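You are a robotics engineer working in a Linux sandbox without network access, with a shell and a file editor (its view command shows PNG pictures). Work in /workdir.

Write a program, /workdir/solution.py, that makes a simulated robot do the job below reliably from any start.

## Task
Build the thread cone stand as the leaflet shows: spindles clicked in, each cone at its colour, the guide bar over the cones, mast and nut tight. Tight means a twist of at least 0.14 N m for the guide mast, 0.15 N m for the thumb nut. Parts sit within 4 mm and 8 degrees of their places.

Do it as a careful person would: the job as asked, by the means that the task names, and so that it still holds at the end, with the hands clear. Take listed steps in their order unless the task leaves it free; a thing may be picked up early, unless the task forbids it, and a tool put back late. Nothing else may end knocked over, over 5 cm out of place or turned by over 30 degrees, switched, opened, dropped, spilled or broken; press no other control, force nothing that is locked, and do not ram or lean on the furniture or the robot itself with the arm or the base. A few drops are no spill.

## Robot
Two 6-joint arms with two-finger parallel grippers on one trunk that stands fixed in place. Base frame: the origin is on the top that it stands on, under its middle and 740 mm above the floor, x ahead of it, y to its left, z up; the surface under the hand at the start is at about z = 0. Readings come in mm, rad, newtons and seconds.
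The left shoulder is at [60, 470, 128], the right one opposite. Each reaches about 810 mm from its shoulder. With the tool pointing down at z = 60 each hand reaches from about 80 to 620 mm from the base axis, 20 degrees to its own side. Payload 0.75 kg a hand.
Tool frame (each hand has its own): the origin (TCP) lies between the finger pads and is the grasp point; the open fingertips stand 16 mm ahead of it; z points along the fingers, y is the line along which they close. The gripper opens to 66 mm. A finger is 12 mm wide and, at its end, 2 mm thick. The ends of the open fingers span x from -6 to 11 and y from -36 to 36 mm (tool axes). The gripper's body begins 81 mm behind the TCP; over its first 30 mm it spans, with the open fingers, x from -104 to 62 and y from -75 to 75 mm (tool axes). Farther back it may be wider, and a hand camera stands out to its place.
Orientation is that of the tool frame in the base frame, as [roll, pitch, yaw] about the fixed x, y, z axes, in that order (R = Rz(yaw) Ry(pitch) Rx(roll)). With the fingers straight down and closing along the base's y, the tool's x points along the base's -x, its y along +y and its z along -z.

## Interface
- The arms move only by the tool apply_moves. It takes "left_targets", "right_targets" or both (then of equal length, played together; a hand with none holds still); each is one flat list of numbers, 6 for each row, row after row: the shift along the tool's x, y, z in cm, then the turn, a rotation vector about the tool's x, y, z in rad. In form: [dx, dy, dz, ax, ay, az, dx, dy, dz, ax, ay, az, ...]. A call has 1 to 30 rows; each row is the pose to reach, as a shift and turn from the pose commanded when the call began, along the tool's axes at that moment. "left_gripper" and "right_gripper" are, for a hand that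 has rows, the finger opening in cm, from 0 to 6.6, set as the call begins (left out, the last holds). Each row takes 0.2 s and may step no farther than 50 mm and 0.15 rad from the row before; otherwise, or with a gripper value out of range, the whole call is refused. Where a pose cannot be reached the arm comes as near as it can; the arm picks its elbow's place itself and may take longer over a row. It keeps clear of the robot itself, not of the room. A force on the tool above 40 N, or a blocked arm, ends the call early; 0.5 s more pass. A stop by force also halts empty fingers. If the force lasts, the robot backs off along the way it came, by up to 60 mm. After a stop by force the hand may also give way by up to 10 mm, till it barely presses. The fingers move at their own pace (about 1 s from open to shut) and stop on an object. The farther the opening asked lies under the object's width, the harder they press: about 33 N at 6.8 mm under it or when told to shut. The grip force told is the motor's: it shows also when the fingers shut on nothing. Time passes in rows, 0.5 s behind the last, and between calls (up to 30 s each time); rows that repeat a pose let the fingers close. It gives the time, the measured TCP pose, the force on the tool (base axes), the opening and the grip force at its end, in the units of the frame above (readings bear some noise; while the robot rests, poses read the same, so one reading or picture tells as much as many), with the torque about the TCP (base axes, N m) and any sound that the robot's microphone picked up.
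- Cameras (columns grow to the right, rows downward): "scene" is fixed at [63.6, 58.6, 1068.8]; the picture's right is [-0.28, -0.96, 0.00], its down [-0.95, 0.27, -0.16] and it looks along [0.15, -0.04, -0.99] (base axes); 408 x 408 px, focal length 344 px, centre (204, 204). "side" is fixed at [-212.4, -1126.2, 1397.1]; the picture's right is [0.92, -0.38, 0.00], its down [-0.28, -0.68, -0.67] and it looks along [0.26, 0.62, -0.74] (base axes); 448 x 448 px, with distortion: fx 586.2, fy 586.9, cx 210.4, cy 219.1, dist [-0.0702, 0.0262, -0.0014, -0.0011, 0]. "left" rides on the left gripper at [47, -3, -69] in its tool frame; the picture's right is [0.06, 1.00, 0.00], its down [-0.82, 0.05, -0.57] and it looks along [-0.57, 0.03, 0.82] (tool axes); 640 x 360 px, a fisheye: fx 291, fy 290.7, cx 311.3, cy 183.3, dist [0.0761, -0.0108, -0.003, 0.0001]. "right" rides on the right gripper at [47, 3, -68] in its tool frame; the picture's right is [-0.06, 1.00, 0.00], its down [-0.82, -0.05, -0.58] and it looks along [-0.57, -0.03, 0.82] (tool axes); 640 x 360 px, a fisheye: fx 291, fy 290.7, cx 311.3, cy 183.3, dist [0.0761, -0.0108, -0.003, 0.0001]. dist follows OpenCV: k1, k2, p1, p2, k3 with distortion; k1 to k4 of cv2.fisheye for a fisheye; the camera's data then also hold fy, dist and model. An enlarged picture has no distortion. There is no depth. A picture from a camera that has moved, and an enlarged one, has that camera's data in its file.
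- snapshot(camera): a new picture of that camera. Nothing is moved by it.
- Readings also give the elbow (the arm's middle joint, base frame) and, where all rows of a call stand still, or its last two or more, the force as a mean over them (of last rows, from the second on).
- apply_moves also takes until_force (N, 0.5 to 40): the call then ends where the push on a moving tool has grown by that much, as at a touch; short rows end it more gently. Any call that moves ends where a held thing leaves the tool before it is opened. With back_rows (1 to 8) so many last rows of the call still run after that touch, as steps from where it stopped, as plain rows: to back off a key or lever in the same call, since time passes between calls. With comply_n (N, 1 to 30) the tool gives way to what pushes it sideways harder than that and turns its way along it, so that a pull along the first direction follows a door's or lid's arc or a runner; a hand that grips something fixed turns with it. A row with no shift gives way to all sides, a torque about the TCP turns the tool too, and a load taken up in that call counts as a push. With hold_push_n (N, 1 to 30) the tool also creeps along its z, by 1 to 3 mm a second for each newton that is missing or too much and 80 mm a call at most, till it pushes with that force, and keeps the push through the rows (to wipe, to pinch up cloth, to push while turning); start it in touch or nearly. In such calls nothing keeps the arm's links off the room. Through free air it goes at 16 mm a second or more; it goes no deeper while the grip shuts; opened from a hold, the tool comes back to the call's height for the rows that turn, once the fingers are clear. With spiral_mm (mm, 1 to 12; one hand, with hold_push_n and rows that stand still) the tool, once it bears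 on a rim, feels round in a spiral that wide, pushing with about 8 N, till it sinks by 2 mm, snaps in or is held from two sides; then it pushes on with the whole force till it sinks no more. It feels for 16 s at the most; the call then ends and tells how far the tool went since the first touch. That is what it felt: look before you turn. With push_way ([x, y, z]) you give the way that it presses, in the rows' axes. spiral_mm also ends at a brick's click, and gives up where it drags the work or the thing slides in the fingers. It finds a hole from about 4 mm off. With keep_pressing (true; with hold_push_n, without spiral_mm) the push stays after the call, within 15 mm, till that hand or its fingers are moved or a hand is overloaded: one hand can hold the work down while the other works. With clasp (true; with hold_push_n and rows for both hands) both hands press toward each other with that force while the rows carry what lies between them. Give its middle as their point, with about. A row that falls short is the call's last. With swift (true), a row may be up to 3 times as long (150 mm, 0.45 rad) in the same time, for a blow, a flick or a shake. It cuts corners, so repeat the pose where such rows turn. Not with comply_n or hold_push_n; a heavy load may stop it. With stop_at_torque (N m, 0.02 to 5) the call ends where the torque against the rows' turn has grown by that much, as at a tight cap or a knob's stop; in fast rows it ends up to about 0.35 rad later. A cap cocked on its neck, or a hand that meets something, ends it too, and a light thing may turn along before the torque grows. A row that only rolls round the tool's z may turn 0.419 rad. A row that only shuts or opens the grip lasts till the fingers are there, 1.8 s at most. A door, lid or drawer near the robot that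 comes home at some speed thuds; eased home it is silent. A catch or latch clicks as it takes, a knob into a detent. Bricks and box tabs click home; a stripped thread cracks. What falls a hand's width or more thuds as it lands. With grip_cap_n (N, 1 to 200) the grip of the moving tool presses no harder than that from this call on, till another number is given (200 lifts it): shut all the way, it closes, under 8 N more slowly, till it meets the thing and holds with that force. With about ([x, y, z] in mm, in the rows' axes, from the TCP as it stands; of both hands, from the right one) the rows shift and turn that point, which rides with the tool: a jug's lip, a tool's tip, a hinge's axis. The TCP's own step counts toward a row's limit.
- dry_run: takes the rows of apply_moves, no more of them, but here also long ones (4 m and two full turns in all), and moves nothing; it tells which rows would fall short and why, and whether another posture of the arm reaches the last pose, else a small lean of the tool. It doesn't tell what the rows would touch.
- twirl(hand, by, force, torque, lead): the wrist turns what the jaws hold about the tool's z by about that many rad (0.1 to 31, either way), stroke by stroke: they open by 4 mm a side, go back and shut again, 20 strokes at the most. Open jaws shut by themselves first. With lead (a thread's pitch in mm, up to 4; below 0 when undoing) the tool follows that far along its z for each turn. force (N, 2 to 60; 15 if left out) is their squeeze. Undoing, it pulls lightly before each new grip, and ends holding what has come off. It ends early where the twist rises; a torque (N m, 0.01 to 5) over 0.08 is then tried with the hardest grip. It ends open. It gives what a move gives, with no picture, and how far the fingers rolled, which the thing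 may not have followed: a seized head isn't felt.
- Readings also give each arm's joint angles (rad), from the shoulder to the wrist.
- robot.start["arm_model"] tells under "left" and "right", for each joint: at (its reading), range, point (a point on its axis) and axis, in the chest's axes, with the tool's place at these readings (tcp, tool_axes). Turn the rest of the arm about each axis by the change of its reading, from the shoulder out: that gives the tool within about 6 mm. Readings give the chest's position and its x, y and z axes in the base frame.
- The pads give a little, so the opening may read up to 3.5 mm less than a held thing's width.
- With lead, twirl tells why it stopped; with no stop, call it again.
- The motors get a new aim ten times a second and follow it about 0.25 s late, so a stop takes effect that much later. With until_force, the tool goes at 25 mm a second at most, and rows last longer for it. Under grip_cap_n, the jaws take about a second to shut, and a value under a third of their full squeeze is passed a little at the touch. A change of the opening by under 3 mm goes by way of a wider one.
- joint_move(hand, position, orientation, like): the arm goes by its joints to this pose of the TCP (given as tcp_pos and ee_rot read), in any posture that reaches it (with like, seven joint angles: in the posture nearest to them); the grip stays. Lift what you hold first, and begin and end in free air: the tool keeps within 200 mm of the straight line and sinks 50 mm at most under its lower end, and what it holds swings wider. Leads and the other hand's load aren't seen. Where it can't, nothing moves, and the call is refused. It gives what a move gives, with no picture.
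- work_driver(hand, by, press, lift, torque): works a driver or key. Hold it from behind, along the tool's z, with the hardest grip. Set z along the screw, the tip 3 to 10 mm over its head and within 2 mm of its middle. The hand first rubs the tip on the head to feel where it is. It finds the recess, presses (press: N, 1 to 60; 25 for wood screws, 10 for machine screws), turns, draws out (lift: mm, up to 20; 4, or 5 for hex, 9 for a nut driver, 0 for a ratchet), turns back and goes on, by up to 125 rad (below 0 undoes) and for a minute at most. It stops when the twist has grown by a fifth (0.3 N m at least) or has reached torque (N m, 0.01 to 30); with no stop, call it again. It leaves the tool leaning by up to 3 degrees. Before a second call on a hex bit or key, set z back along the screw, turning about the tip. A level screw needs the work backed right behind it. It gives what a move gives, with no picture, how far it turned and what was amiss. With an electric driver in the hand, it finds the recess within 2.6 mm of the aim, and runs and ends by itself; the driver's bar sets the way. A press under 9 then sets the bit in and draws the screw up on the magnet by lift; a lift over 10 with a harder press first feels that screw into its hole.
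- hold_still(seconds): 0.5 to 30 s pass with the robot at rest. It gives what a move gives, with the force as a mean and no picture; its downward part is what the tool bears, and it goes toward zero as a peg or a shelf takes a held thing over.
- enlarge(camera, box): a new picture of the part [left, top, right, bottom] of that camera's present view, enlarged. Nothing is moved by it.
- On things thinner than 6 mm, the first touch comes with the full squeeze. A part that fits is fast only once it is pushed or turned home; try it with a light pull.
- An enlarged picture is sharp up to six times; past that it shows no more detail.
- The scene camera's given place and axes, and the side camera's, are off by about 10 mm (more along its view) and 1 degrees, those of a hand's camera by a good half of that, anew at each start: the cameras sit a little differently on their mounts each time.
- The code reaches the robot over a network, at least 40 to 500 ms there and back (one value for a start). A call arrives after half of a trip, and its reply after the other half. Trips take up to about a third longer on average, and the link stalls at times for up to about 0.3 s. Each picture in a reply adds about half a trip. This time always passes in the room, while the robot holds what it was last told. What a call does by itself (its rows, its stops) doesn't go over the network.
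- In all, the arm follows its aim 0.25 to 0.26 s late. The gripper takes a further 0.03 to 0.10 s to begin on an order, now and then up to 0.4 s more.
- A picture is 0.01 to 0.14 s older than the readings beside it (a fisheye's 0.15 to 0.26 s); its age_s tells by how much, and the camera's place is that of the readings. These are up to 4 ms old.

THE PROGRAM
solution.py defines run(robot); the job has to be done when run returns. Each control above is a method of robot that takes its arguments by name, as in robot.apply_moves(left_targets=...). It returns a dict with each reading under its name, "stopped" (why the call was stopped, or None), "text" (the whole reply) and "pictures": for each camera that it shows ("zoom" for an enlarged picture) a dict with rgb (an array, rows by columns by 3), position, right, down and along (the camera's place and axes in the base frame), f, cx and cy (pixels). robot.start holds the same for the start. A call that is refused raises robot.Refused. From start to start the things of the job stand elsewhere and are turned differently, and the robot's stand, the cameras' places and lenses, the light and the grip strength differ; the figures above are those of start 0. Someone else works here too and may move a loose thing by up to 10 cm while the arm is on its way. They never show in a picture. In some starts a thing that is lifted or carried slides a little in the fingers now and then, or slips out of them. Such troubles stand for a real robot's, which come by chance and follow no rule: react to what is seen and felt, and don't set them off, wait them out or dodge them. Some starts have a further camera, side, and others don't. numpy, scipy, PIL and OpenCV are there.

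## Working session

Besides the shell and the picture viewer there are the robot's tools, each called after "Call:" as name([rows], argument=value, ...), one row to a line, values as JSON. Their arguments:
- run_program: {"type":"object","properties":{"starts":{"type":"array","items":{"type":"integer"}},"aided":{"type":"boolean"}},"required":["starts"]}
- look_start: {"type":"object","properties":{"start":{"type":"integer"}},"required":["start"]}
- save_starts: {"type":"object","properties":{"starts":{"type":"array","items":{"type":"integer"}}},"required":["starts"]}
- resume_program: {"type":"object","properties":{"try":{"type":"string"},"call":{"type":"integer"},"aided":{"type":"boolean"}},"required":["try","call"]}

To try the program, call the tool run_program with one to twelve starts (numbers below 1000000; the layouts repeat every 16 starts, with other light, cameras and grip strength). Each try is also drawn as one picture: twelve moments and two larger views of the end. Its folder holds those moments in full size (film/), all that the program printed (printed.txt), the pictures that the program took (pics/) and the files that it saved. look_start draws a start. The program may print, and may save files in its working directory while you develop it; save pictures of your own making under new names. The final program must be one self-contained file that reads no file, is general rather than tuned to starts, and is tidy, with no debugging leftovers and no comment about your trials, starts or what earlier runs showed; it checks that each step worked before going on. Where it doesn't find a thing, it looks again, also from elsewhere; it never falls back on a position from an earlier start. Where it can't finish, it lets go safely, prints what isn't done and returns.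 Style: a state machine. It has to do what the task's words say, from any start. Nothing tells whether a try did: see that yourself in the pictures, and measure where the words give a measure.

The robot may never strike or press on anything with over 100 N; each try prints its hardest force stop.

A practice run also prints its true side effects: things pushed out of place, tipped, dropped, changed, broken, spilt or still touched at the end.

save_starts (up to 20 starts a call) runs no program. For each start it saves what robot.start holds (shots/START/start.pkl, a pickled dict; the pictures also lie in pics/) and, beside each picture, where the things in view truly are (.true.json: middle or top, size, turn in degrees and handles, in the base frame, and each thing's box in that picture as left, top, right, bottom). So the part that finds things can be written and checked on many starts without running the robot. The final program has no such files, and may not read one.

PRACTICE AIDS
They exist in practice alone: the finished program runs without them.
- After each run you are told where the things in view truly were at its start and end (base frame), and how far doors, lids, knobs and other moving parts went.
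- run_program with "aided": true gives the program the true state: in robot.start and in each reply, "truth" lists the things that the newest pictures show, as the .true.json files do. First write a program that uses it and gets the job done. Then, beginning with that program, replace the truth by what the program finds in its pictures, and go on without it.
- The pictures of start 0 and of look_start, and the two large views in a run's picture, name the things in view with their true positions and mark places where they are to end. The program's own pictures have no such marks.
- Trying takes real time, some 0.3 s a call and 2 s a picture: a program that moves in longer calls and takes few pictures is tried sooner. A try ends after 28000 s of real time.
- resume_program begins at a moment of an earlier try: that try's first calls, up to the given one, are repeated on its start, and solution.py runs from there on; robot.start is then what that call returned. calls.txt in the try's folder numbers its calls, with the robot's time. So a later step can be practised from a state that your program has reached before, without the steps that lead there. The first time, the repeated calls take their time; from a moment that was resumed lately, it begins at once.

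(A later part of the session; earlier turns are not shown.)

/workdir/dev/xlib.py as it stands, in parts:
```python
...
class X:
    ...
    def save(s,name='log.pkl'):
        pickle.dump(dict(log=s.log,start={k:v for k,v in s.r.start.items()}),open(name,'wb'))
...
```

View /workdir/runs/059_start146/film.png

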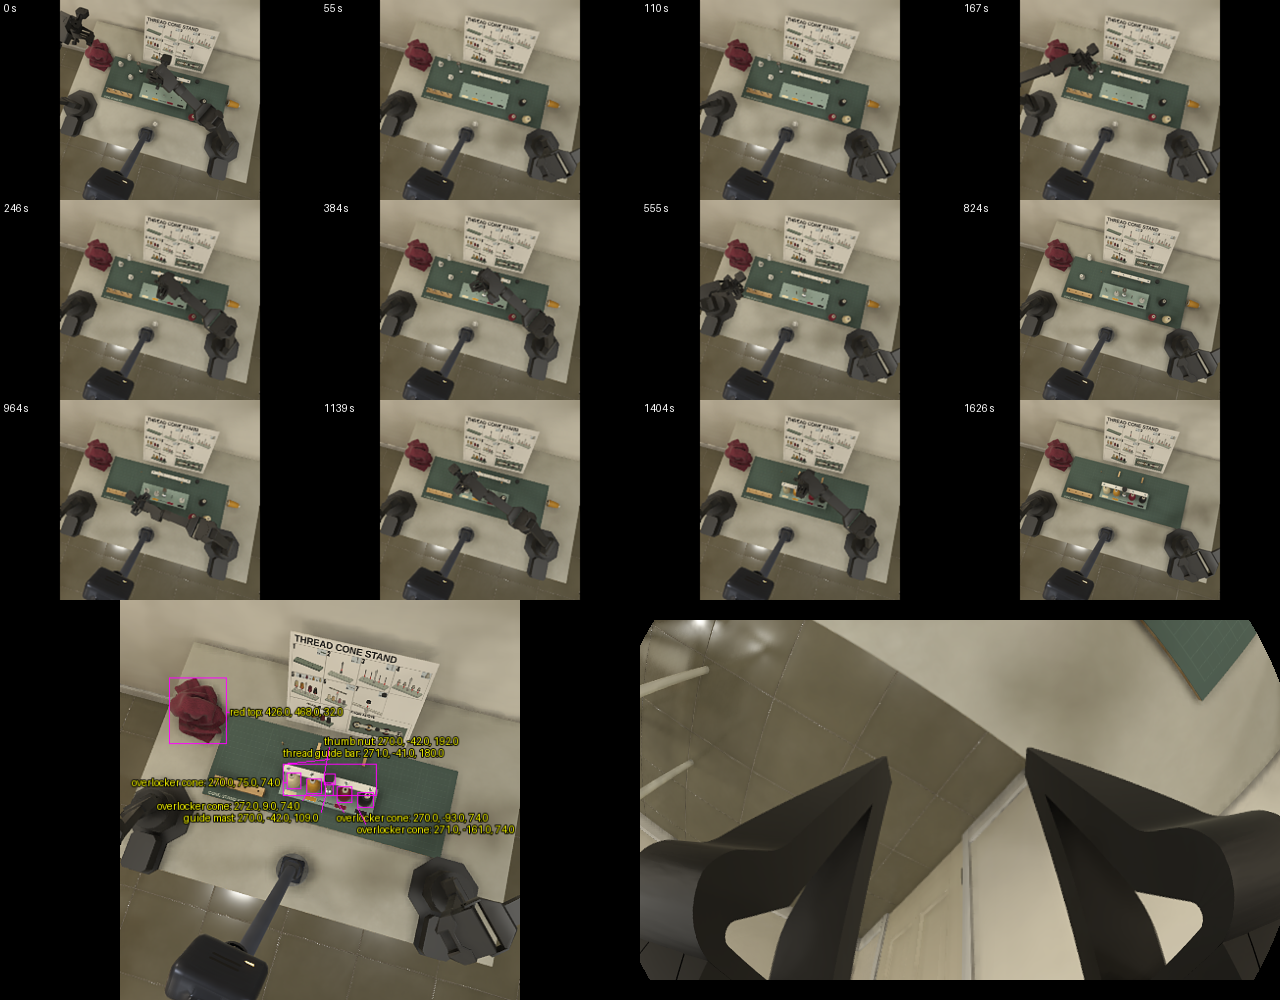

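View /workdir/runs/059_start142/film.png

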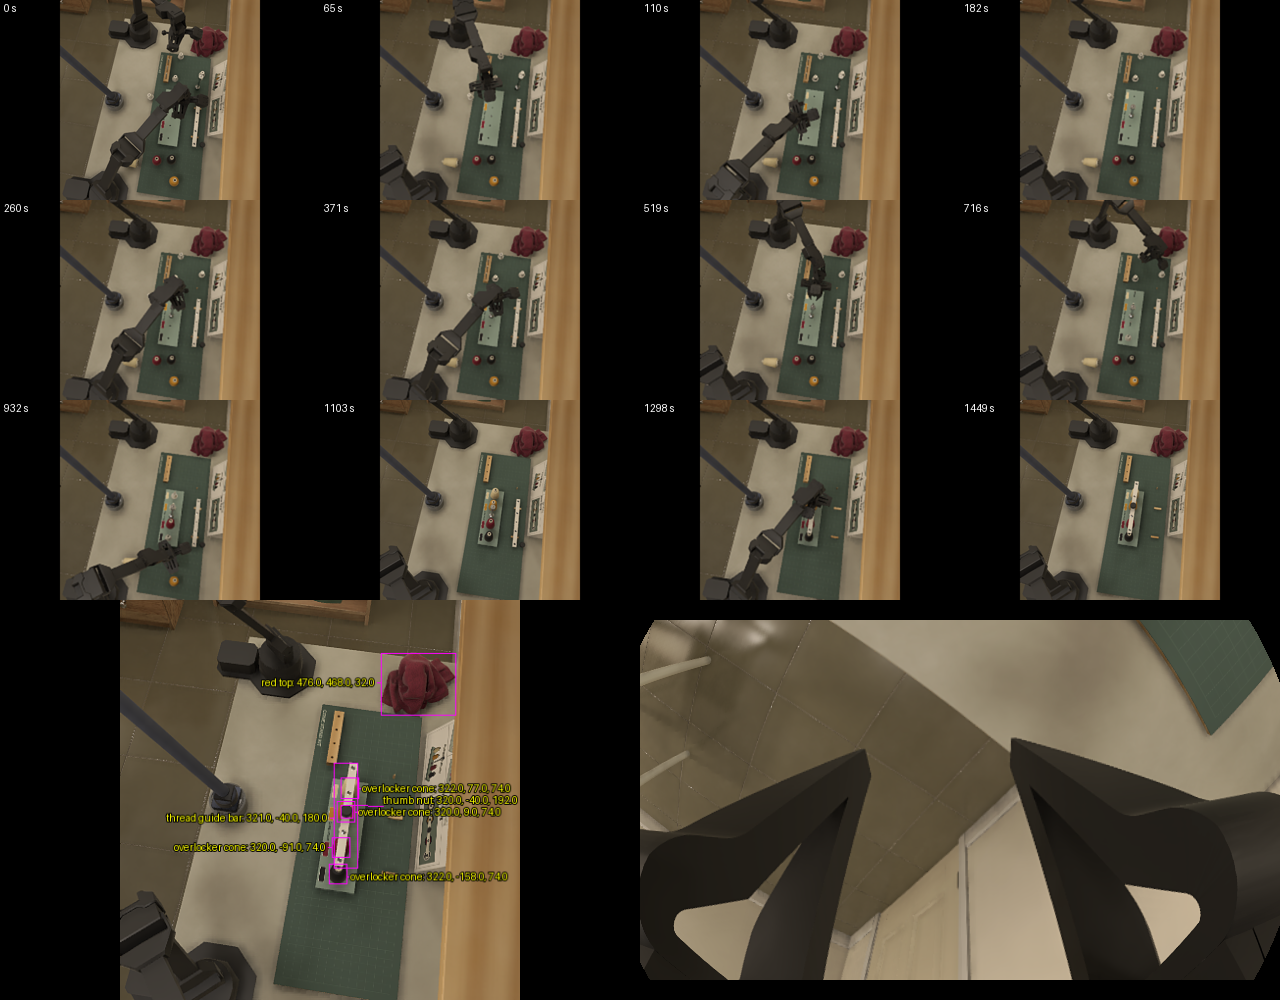

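```bash
cd /workdir && ls runs/059_start142/pics | grep -v json | tr '\n' ' ' | cut -c1-3000; echo; ls runs/059_start146/pics | grep -v json | tr '\n' ' ' | cut -c1-3000; echo; grep -v -E "^[0-9]+ [0-9.]+ s (apply_moves|snapshot|joint_move|dry_run|enlarge|hold_still)$" runs/059_start142/calls.txt | head -30; ls runs/059_start142/film
```

```text
000_left.png 000_right.png 000_scene.png 000_side.png 007_scene.png 008_zoom.png 009_zoom.png 010_zoom.png 011_zoom.png 012_zoom.png 013_zoom.png 014_zoom.png 015_zoom.png 016_zoom.png 017_side.png 019_zoom.png 020_zoom.png 021_zoom.png 022_zoom.png 023_zoom.png 024_zoom.png 025_zoom.png 026_zoom.png 027_zoom.png 030_left.png 032_left.png 035_left.png 038_left.png 041_left.png 044_left.png 050_right.png 052_right.png 055_right.png 057_right.png 060_right.png 063_right.png 069_left.png 070_zoom.png 076_zoom.png 078_left.png 079_zoom.png 093_left.png 094_zoom.png 101_right.png 110_right.png 111_zoom.png 116_right.png 127_right.png 128_zoom.png 133_right.png 143_right.png 144_zoom.png 149_right.png 158_right.png 159_zoom.png 164_right.png 172_right.png 173_zoom.png 178_right.png 195_right.png 196_zoom.png 200_right.png 201_zoom.png 206_zoom.png 209_right.png 210_zoom.png 225_right.png 226_zoom.png 241_right.png 242_zoom.png 247_left.png 248_zoom.png 255_zoom.png 258_left.png 259_zoom.png 269_left.png 270_zoom.png 286_left.png 287_zoom.png 289_left.png 290_zoom.png 297_zoom.png 299_left.png 300_zoom.png 312_left.png 313_zoom.png 316_left.png 317_zoom.png 323_zoom.png 329_left.png 330_zoom.png 340_left.png 341_zoom.png 372_left.png 373_zoom.png 383_right.png 384_zoom.png 392_zoom.png 397_right.png 398_zoom.png 399_zoom.png 415_right.png 416_zoom.png 420_left.png 421_zoom.png 427_zoom.png 430_left.png 431_zoom.png 432_zoom.png 448_left.png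 449_zoom.png 452_left.png 453_zoom.png 460_zoom.png 462_left.png 463_zoom.png 464_zoom.png 481_left.png 482_zoom.png 487_right.png 488_zoom.png 495_zoom.png 498_right.png 499_zoom.png 500_zoom.png 518_right.png 519_zoom.png 523_right.png 524_zoom.png 533_zoom.png 535_right.png 536_zoom.png 548_right.png 549_zoom.png 551_right.png 552_zoom.png 559_zoom.png 561_right.png 562_zoom.png 573_right.png 574_zoom.png 577_right.png 578_zoom.png 585_zoom.png 588_right.png 589_zoom.png 600_right.png 601_zoom.png 606_right.png 607_zoom.png 623_zoom.png 629_right.png 630_zoom.png 645_right.png 646_zoom.png 650_right.png 651_zoom.png 662_scene.png 663_zoom.png 664_zoom.png 665_zoom.png 666_zoom.png 667_zoom.png 668_zoom.png 669_zoom.png 670_zoom.png 671_zoom.png 674_right.png 675_zoom.png 680_zoom.png 682_right.png 683_zoom.png 684_zoom.png 697_right.png 698_zoom.png 703_right.png 704_zoom.png 709_zoom.png 711_right.png 712_zoom.png 713_zoom.png 723_right.png 724_zoom.png 725_right.png 726_zoom.png 729_right.png 738_right.png 739_zoom.png 740_right.png 741_zoom.png 745_right.png 754_right.png 755_zoom.png 756_right.png 757_zoom.png 761_right.png 771_right.png 772_zoom.png 773_right.png 774_zoom.png 778_right.png 787_right.png 788_zoom.png 789_right.png 790_zoom.png 794_right.png 803_right.png 804_zoom.png 805_right.png 806_zoom.png 810_right.png 818_right.png 819_zoom.png 820_right.png 821_zoom.png 825_right.png 840_right.png 841_zoom.png 842_right.png 843_zoom.png 

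000_left.png 000_right.png 000_scene.png 000_side.png 007_scene.png 008_zoom.png 009_zoom.png 010_zoom.png 011_zoom.png 012_zoom.png 013_zoom.png 015_zoom.png 016_zoom.png 017_zoom.png 018_zoom.png 019_zoom.png 020_zoom.png 022_side.png 024_zoom.png 025_zoom.png 026_zoom.png 027_zoom.png 028_zoom.png 029_zoom.png 031_zoom.png 032_zoom.png 033_zoom.png 036_left.png 039_left.png 042_left.png 045_left.png 049_left.png 053_left.png 059_right.png 061_right.png 064_right.png 066_right.png 070_right.png 072_right.png 079_left.png 080_zoom.png 087_zoom.png 089_left.png 090_zoom.png 106_left.png 107_zoom.png 114_right.png 126_right.png 127_zoom.png 132_right.png 142_right.png 143_zoom.png 148_right.png 158_right.png 159_zoom.png 164_right.png 173_right.png 174_zoom.png 179_right.png 199_right.png 200_zoom.png 205_right.png 206_zoom.png 214_zoom.png 219_right.png 220_zoom.png 234_right.png 235_zoom.png 240_left.png 241_zoom.png 248_zoom.png 252_left.png 253_zoom.png 268_left.png 269_zoom.png 272_left.png 273_zoom.png 280_zoom.png 282_left.png 283_zoom.png 300_left.png 301_zoom.png 304_left.png 305_zoom.png 312_zoom.png 315_left.png 316_zoom.png 332_left.png 333_zoom.png 341_right.png 342_zoom.png 350_zoom.png 353_right.png 354_zoom.png 355_zoom.png 369_right.png 370_zoom.png 374_left.png 375_zoom.png 381_zoom.png 385_left.png 386_zoom.png 387_zoom.png 402_left.png 403_zoom.png 407_left.png 408_zoom.png 412_scene.png 413_zoom.png 414_zoom.png 415_zoom.png 416_zoom.png 417_zoom.png 418_zoom.png 419_zoom.png 420_zoom.png 421_zoom.png 422_zoom.png 423_zoom.png 424_zoom.png 425_side.png 426_zoom.png 427_zoom.png 428_zoom.png 429_zoom.png 430_zoom.png 431_zoom.png 432_zoom.png 433_zoom.png 434_zoom.png 436_left.png 437_zoom.png 442_zoom.png 446_left.png 447_zoom.png 448_zoom.png 460_left.png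 461_zoom.png 464_left.png 465_zoom.png 466_zoom.png 472_zoom.png 474_left.png 475_zoom.png 485_right.png 486_zoom.png 487_zoom.png 502_zoom.png 506_right.png 507_zoom.png 508_zoom.png 522_right.png 523_zoom.png 527_right.png 528_zoom.png 533_zoom.png 535_right.png 536_zoom.png 547_right.png 548_zoom.png 550_right.png 551_zoom.png 559_zoom.png 561_right.png 562_zoom.png 575_right.png 576_zoom.png 578_right.png 579_zoom.png 584_zoom.png 587_right.png 588_zoom.png 605_right.png 606_zoom.png 609_right.png 610_zoom.png 616_zoom.png 621_right.png 622_zoom.png 642_right.png 643_zoom.png 648_right.png 649_zoom.png 654_zoom.png 656_right.png 658_zoom.png 659_zoom.png 670_right.png 671_zoom.png 674_right.png 675_zoom.png 680_zoom.png 682_right.png 683_zoom.png 684_zoom.png 696_right.png 697_zoom.png 698_right.png 699_zoom.png 703_right.png 711_right.png 712_zoom.png 713_right.png 714_zoom.png 718_right.png 727_right.png 728_zoom.png 729_right.png 730_zoom.png 734_right.png 742_right.png 743_zoom.png 744_right.png 745_zoom.png 749_right.png 758_right.png 759_zoom.png 760_right.png 761_zoom.png 765_right.png 773_right.png 774_zoom.png 775_right.png 776_zoom.png 780_right.png 789_right.p

00_0s.png
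01_65s.png
02_110s.png
03_182s.png
04_260s.png
05_371s.png
06_519s.png
07_716s.png
08_932s.png
09_1103s.png
10_1298s.png
11_1449s.png
```

```bash
cd /workdir && grep -n "def \|^class " src/k_job.py | head -80; grep -n "is not where it was\|in the way of the fingers\|arm was stopped" src/*.py
```

```text
5:class Job:
10:    def __init__(self, robot):
20:    def run(self, state):
30:    def use(self, hand):
37:    def begin(self):
43:    def survey(self):
54:    def calibrate(self):
61:    def search(self):
74:    def choose(self):
101:    def free_up(self):
116:    def pick(self):
120:    def set_down(self):
125:    def place(self):
137:    def let_go(self):
145:    def inspect(self):
161:    def straighten(self):
179:    def fasten(self):
191:    def recover(self):
207:    def carry_on(self):
211:    def put_away(self):
225:    def give_up(self):
231:    def finish(self):
240:def run(robot):
src/c_arm.py:333:            raise Trouble(f"the {self.side} arm was stopped: {self.link.readings['stopped']}")
src/i_hand.py:203:            raise Trouble("something is in the way of the fingers")
src/i_hand.py:241:            raise Trouble(f"the {part} is not where it was")
src/k_job.py:109:            raise Trouble(f"the {part} is not where it was")
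```

```bash
cd /workdir && cat > tmp/sheet59.py <<'E'
import sys,glob
from PIL import Image,ImageDraw
run,out=sys.argv[1:3]; ids=sys.argv[3:]
W,H=320,240; n=len(ids); c=5; r=(n+c-1)//c
S=Image.new('RGB',(c*W,r*H))
for k,i in enumerate(ids):
    f=glob.glob(f'runs/{run}/pics/{int(i):03d}_*.png')[0]
    im=Image.open(f).convert('RGB'); im.thumbnail((W,H)); S.paste(im,(k%c*W,k//c*H)); ImageDraw.Draw(S).text((k%c*W+3,k//c*H+3),f.split('/')[-1],fill='yellow')
S.save(out)
E
python3 tmp/sheet59.py 059_start142 tmp/s142.png 600 601 606 607 623 629 630 645 646 650 651 662 674 682 697 703 711 723 383 397
python3 tmp/sheet59.py 059_start146 tmp/s146.png 234 268 300 332 369 402 407 412 460 464 485 522 523 527 547 575 605 642 670 696
sed -n 60,240p src/k_job.py; sed -n 565,625p runs/059_start142/calls.txt | tr '\n' ';'
```

```text
    def search(self):
        """Looks for what is lost with the hands' cameras."""
        for hand in self.hands:
            for q in hand.lookouts():
                if self.layout.base is None:
                    self.use(hand).go(q, 66)
                    if self.surveyor.anchor(hand.aimed(self.link.picture(hand.side)), hand.calibration.doubt(hand.q)):
                        return self.survey
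                elif self.layout.lost():
                    self.use(hand).go(q, 66)
                    self.surveyor.take_stock(Finder(self.layout, hand.look()), self.troubles > 0)
        return self.give_up if self.layout.base is None else self.choose

    def choose(self):
        """Decides on the next step of the leaflet."""
        layout, self.transfer = self.layout, None
        seats = [seat for seat in layout.seats if not seat.done]
        if not seats or self.in_a_row >= self.PATIENCE:
            return self.give_up if seats else self.straighten
        self.seat = seats[0]
        seats = [seat for seat in seats if seat.kind is self.seat.kind]
        loose = [part for part in layout.parts
                 if part.T is not None and not part.seat and any(seat.takes(part) for seat in seats)]
        kind = self.seat.kind
        for seat in seats:
            there = [part for part in loose
                     if seat.takes(part) and (layout.engaged if kind.thread else layout.sits)(seat, part.T)]
            if there and not seat.part and kind.name != "spindle":
                seat.fill(there[0], not kind.thread)
            if seat.part:
                self.seat = seat
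                return self.inspect
        if not loose:
            self.in_a_row += 4
            raise Trouble(f"no part for the {self.seat} is to be found")
        loose = [part for part in loose if any(layout.crowds(part, seat) for seat in seats)] or loose
        self.transfer = self.planner.next_transfer(seats, loose)
        self.awkward = min(loose, key=lambda part: part.failures)
        return self.pick if self.transfer else self.free_up

    def free_up(self):
        """Looks closely at a part that no hand can take, and pushes it out into the open."""
        part, expected = self.awkward, self.awkward.T
        part.failures += 1
        hand = self.use(min(self.hands, key=lambda hand: length(hand.linkage.shoulder - expected[:3, 3])))
        part.T = hand.observe(part, [expected], part.shape.wobble(expected, 3.0))
        if part.T is None:
            self.layout.misled.append((part.kind, expected))
            raise Trouble(f"the {part} is not where it was")
        hand, run_, shift = self.planner.shove(part)
        self.use(hand).shove(*run_)
        part.T, part.doubt = shifted(part.T, shift), 5.0
        self.in_a_row += 1
        return self.survey

    def pick(self):
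        self.use(self.transfer.hand).pick(self.transfer)
        return self.place if self.transfer.seat else self.set_down

    def set_down(self):
        self.hand.set_down(self.transfer.goal)
        self.in_a_row += 1
        return self.choose

    def place(self):
        hand, seat = self.hand, self.transfer.seat
        self.link.heard.clear()
        hand.enter(seat)
        if seat.kind.name == "nut":
            hand.stroke()
        else:
            hand.lower(self.layout.seat_pose(seat, seat.kind.rest + seat.kind.thread))
        if seat.kind.name == "spindle":
            hand.click()
        return self.let_go

    def let_go(self):
        hand, self.seat = self.hand, self.transfer.seat
        hand.part.T = hand.held
        self.seat.fill(hand.part, False)
        hand.release(hand.grasp.opening)
        self.seat.fast = hand.clicked() if self.seat.kind.name == "spindle" else not self.seat.kind.thread
        return self.inspect

    def inspect(self):
        """Checks the part on the seat, where it may have slid down; one that sits wrong is loose again."""
        layout, seat, part = self.layout, self.seat, self.seat.part
        rest, check = layout.turned_seat(seat, part.T), layout.engaged if seat.kind.thread and not seat.fast else layout.sits
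        steps = 0 if seat.kind.thread else int(length((part.T - rest)[:3, 3]) / 2)
        guesses = blend(part.T, rest, np.linspace(0, 1, steps + 1))
        part.T = self.hand.observe(part, guesses, part.shape.wobble(part.T, 1.5), lambda T: check(seat, T))
        if seat.fast and layout.sits(seat, part.T):
            seat.done, self.in_a_row = True, self.in_a_row * (seat.kind.name == "nut")
            part.T = layout.turned_seat(seat, part.T)
            return self.choose
        if seat.kind.thread and layout.engaged(seat, part.T):
            return self.straighten if seat.kind.guide else self.fasten
        seat.vacate()
        raise Trouble(f"the {part} does not sit right")

    def straighten(self):
        """Brings the bar into line over the cones, where it is not; further swings aim past what the last one left."""
        layout, bar, nut, aim = self.layout, self.layout.part("bar"), self.layout.seats[-1], 0.0
        for swings in range(5):
            spread = freedom(bar.T, bar.T[:3, 3], 0.5 * np.eye(3), np.diag([0.006, 0.006, 0.03]))
            found = self.hand.observe(bar, bar.T @ pose(about(2, span(np.pi / 2, 0.03))), spread)
            if found is None:
                raise Trouble("the bar does not show on the mast")
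            askew = np.arctan(np.tan(yaw_of(inverse(layout.base) @ found)))
            bar.T = layout.seat_pose(bar.seat) @ pose(about(2, askew))
            self.in_line = abs(askew) < (0.028 if nut.done else 0.02)
            if self.in_line:
                return self.finish if nut.done else self.fasten
            nut.fast, nut.done, nut.twist = False, False, 0.0
            aim = np.clip(aim - 0.8 * askew, -0.05, 0.05) if swings else 0.0
            self.use(self.planner.swinging(bar)).swing(bar, layout.seat_pose(bar.seat) @ pose(about(2, aim)))
        raise Trouble("the bar does not stay in line")

    def fasten(self):
        """One stroke on the mast or the nut. It is tight after one firm twist, or after two sufficient ones in a row."""
        seat, self.in_line = self.seat, False
        seat.strokes += 1
        if seat.strokes > 25:
            return self.give_up
        hand, T = self.planner.screwing(seat)
        before, seat.twist = seat.twist, self.use(hand).screw(seat.part, T)
        seat.fast = seat.twist > hand.FIRM or min(before, seat.twist) > hand.SUFFICIENT
        seat.part.T = self.layout.seat_pose(seat, max(seat.part.T[2, 3] - 1, seat.kind.rest))
        return self.inspect

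    def recover(self):
        """After any trouble: saves a part that is still held; else gets clear and looks anew."""
        hand, transfer = self.hand, self.transfer
        if hand.holds_something:
            transfer.troubles += 1
            hand.follow_slide()
            if transfer.seat and self.layout.engaged(transfer.seat, hand.held):
                return self.let_go
            return self.carry_on if transfer.troubles < 5 else self.put_away
        if transfer:
            transfer.part.failures += 1
        if hand.part:
            hand.part.T = None
        hand.back_off()
        return self.survey

    def carry_on(self):
        self.hand.regain()
        return self.place if self.transfer.seat else self.set_down

    def put_away(self):
        """Sets down a part that does not get to its goal, to take it anew."""
        hand, part = self.hand, self.hand.part
        part.failures += 1
        self.transfer.condemn()
        spot = self.planner.refuge(hand) if self.transfer.troubles < 8 else None
        if spot is not None and self.transfer.troubles < 6:
            hand.set_down(spot)
            return self.survey
        if spot is not None:
            hand.travel(shifted(hand.tool_for(spot, [60]), 60 * UP))
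        hand.lay_down()
        return self.survey

    def give_up(self):
        hand = self.hand
        if self.in_a_row < self.PATIENCE + 2:
            hand.lay_down() if hand.holds_something else hand.back_off()
        return self.finish

    def finish(self):
        if self.in_a_row < self.PATIENCE + 4:
            self.hand.park()
        missing = [str(seat) for seat in self.layout.seats if not seat.done] if self.layout.seats else ["all (no base found)"]
        missing += [] if self.in_line else ["bar in line over the cones"]
        print("Not done: " + ", ".join(missing) if missing else "The stand is built.")
        return None


def run(robot):
565 1025.5 s dry_run;566 1026.4 s apply_moves;567 1026.5 s dry_run;568 1027.4 s apply_moves;569 1027.5 s dry_run;570 1028.4 s apply_moves;571 1030.0 s apply_moves;572 1030.2 s dry_run;573 1032.5 s apply_moves;574 1032.7 s enlarge;575 1035.7 s dry_run;576 1042.4 s apply_moves;577 1042.5 s dry_run;578 1048.8 s apply_moves;579 1048.9 s snapshot;580 1049.2 s enlarge;581 1050.4 s apply_moves;582 1051.7 s apply_moves;583 1052.5 s apply_moves;584 1053.4 s apply_moves;585 1054.3 s apply_moves;586 1055.9 s apply_moves;587 1057.4 s apply_moves;588 1059.1 s apply_moves;589 1060.8 s apply_moves;590 1062.4 s apply_moves;591 1063.9 s apply_moves;592 1065.5 s apply_moves;593 1065.7 s dry_run;594 1067.8 s apply_moves;595 1068.0 s snapshot;596 1068.3 s enlarge;597 1070.8 s dry_run;598 1077.5 s apply_moves;599 1081.7 s apply_moves;600 1081.9 s snapshot;601 1082.2 s enlarge;602 1084.2 s apply_moves;603 1085.6 s apply_moves;604 1087.3 s apply_moves;605 1090.0 s apply_moves;606 1091.5 s apply_moves;607 1094.0 s apply_moves;608 1094.9 s joint_move;609 1101.7 s apply_moves;610 1102.8 s apply_moves;611 1102.9 s snapshot;612 1103.2 s enlarge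;613 1103.5 s enlarge;614 1103.8 s enlarge;615 1104.1 s enlarge;616 1104.4 s enlarge;617 1104.7 s enlarge;618 1105.0 s enlarge;619 1105.3 s enlarge;620 1105.6 s enlarge;621 1123.8 s apply_moves;622 1125.2 s apply_moves;623 1125.4 s snapshot;624 1125.7 s enlarge;625 1127.6 s apply_moves;
```

View /workdir/tmp/s142.png

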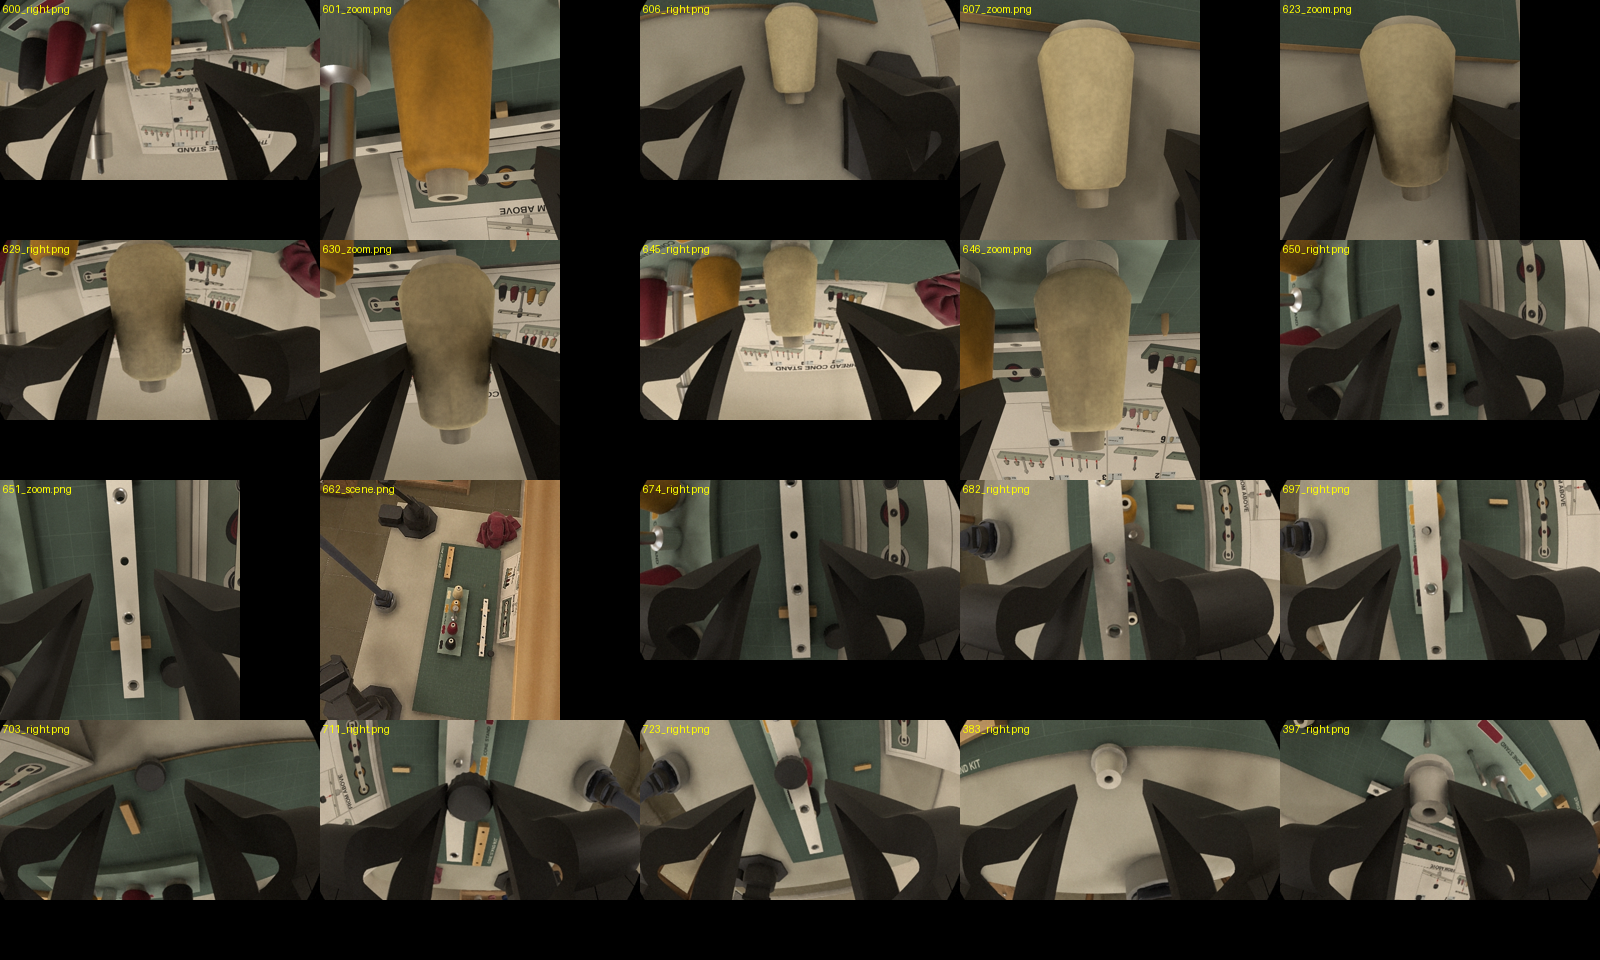

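View /workdir/tmp/s146.png

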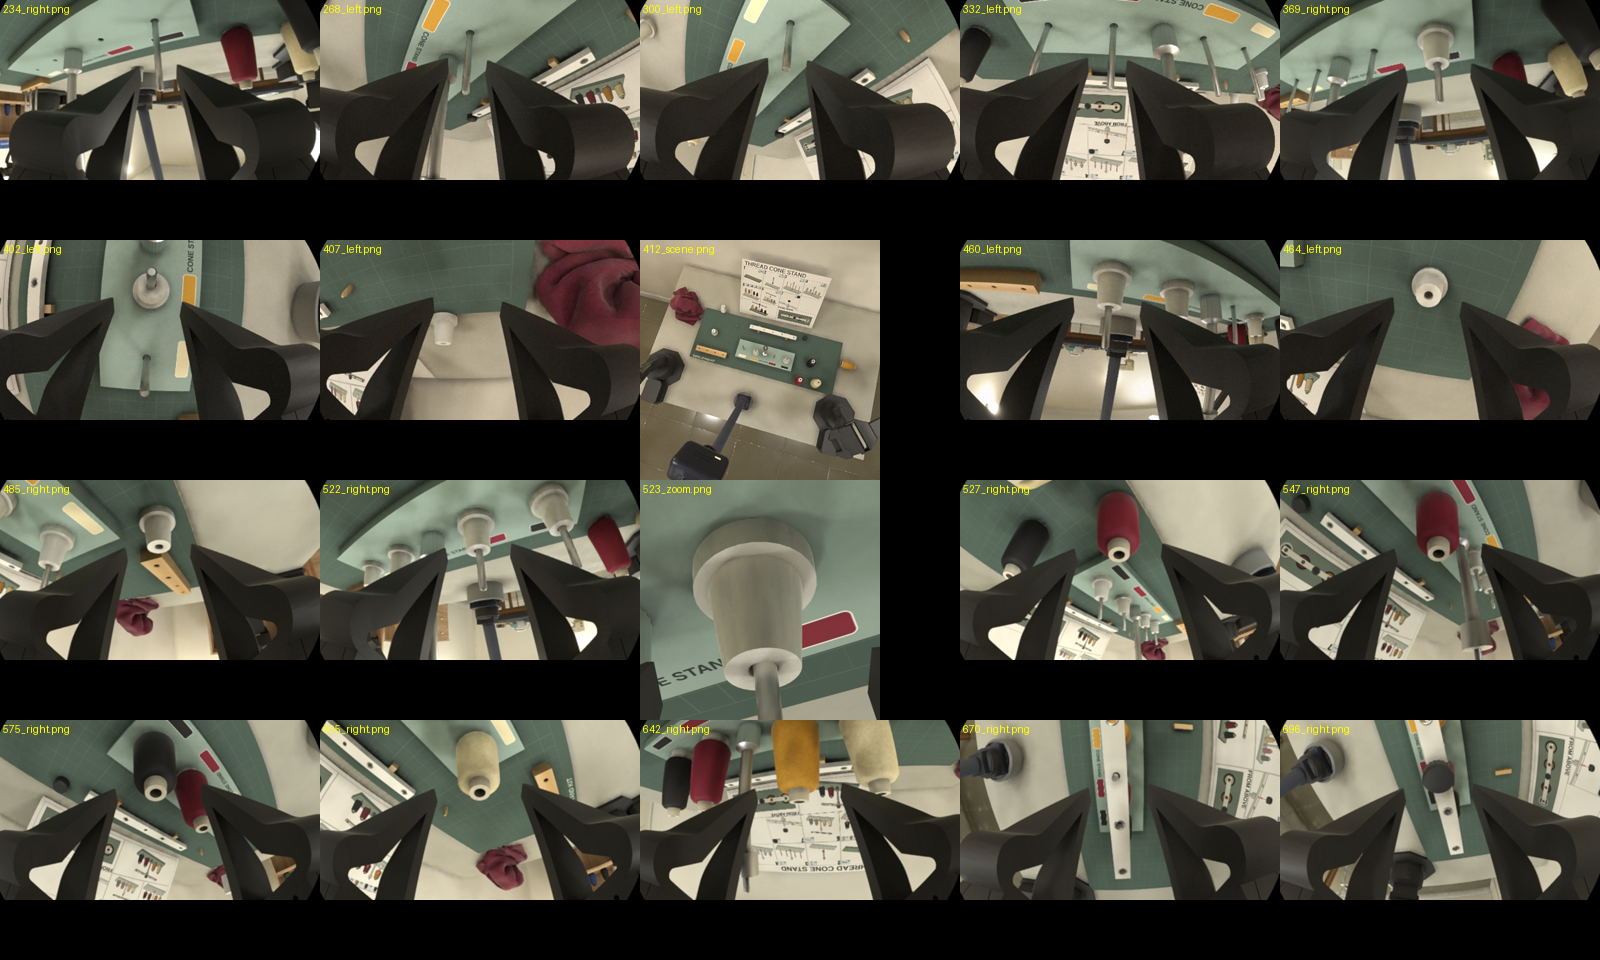

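```bash
cd /workdir && cat > tmp/around59.py <<'E'
import glob,os
from PIL import Image,ImageDraw
rows=[]
for s in (140,143,145,146):
    fs=sorted(f for f in glob.glob(f'runs/059_start{s}/pics/*.png') if 'zoom' not in f and 'side' not in f)
    sc=[i for i,f in enumerate(fs) if 'scene' in f and int(os.path.basename(f)[:3])>20]
    print(s,[os.path.basename(fs[i]) for i in sc])
    if s==140:
        rows.append([f for f in fs if 310<int(os.path.basename(f)[:3])<420][:10:2])
    else:
        for i in sc: rows.append([[f for f in fs if 'scene' in f][1],fs[i-1],fs[i],fs[i+1],fs[i+2]])
W,H=320,260
S=Image.new('RGB',(5*W,len(rows)*H))
for r,row in enumerate(rows):
    for c,f in enumerate(row):
        im=Image.open(f).convert('RGB'); im.thumbnail((W,H)); S.paste(im,(c*W,r*H)); ImageDraw.Draw(S).text((c*W+3,r*H+3),f[14:17]+' '+os.path.basename(f),fill='yellow')
S.save('tmp/a59.png')
E
python3 tmp/around59.py; grep -n -i -E "trial|earlier run|debug|TODO|start [0-9]|truth|pickle|imwrite|\.save\(|open\(" solution.py | head; grep -n "print(" solution.py; grep -n -E "^(import|from) " solution.py; grep -n -E "FIRM|SUFFICIENT" solution.py | head -5; cmp solution.py runs/059_start151/solution.py && echo identical
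```

```text
140 []
143 ['363_scene.png', '444_scene.png']
145 ['359_scene.png']
146 ['412_scene.png']
2552:                print(f"{state.__name__}: {trouble}")
2763:        print("Not done: " + ", ".join(missing) if missing else "The stand is built.")
6:import re
7:from dataclasses import dataclass
9:import cv2
10:import numpy as np
11:from scipy.linalg import block_diag
12:from scipy.ndimage import gaussian_filter1d
13:from scipy.optimize import least_squares, linear_sum_assignment
14:from scipy.spatial.transform import Rotation
1794:    SUFFICIENT, FIRM, AMPLE = 0.2, 0.26, 0.31   # twists in N m, as read with the joints' friction
2714:        seat.fast = seat.twist > hand.FIRM or min(before, seat.twist) > hand.SUFFICIENT
identical
```

View /workdir/tmp/a59.png

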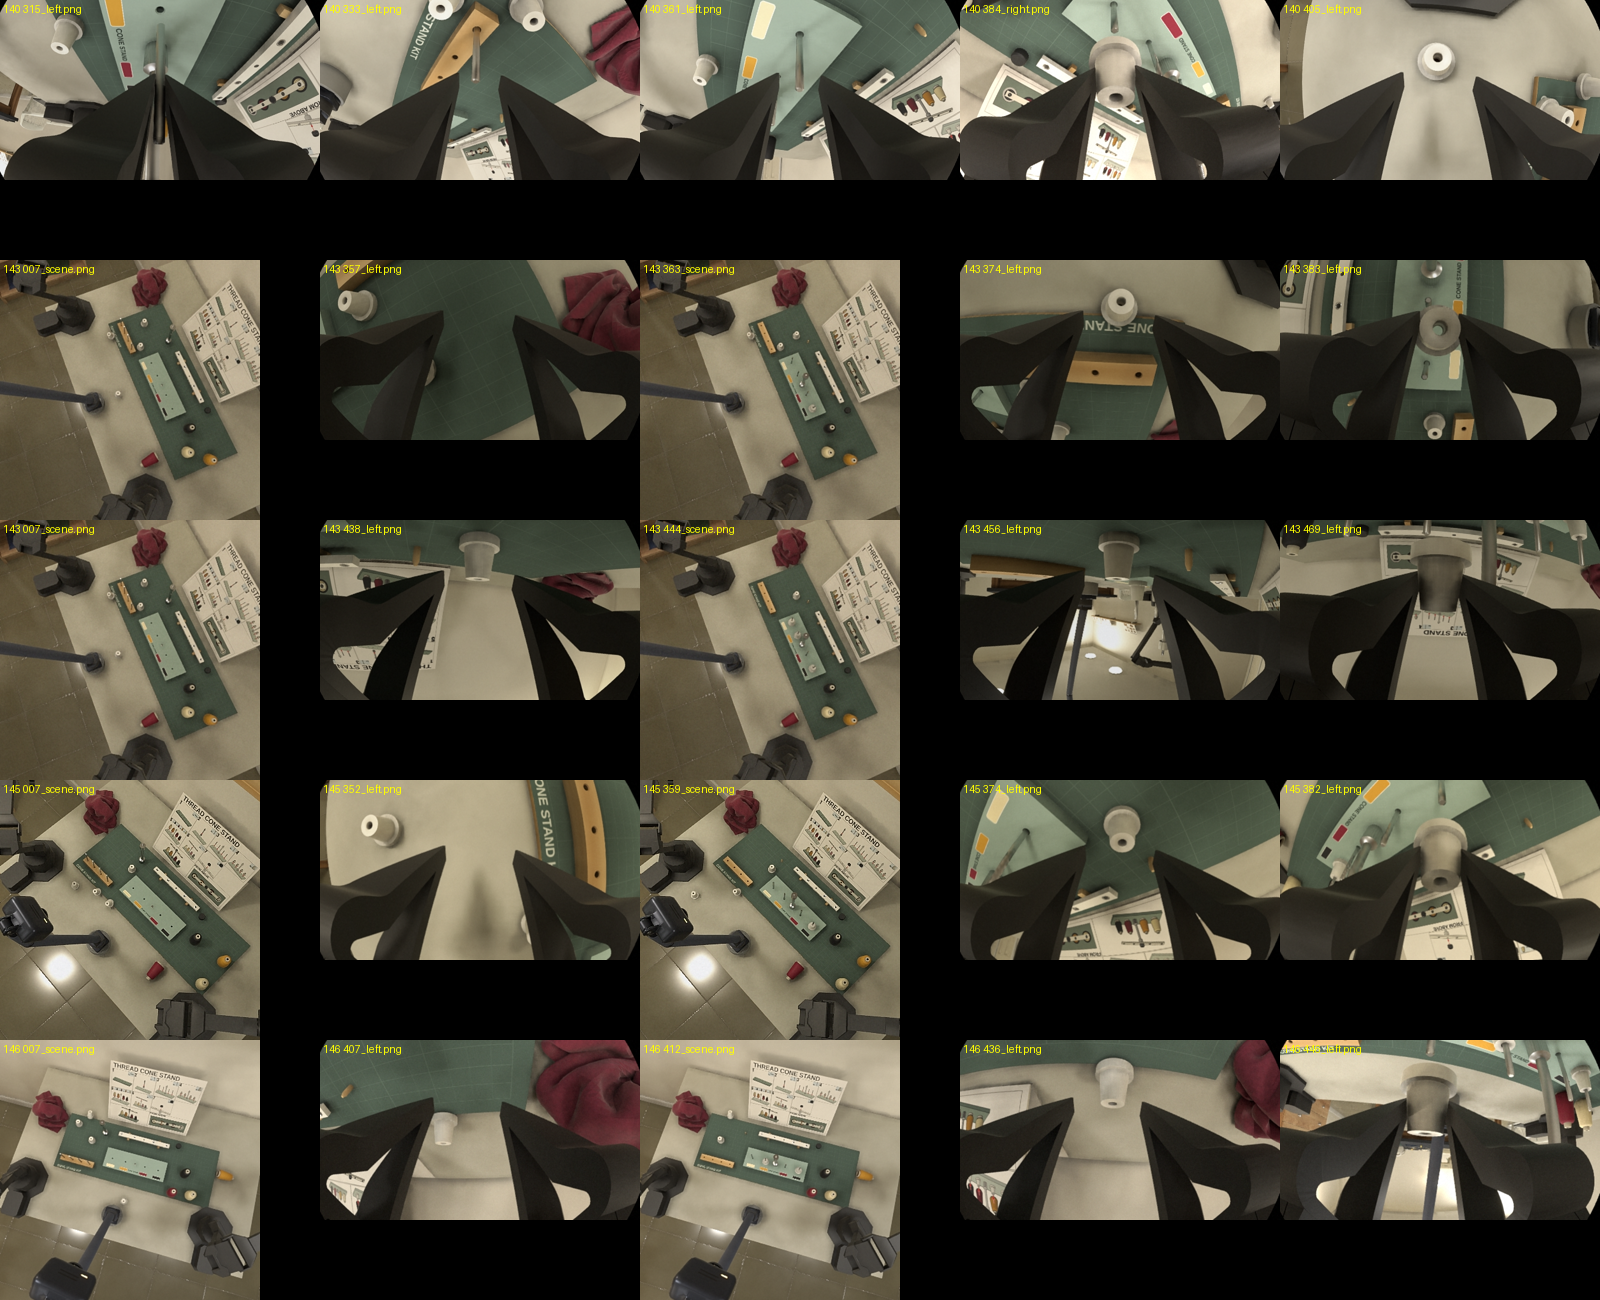

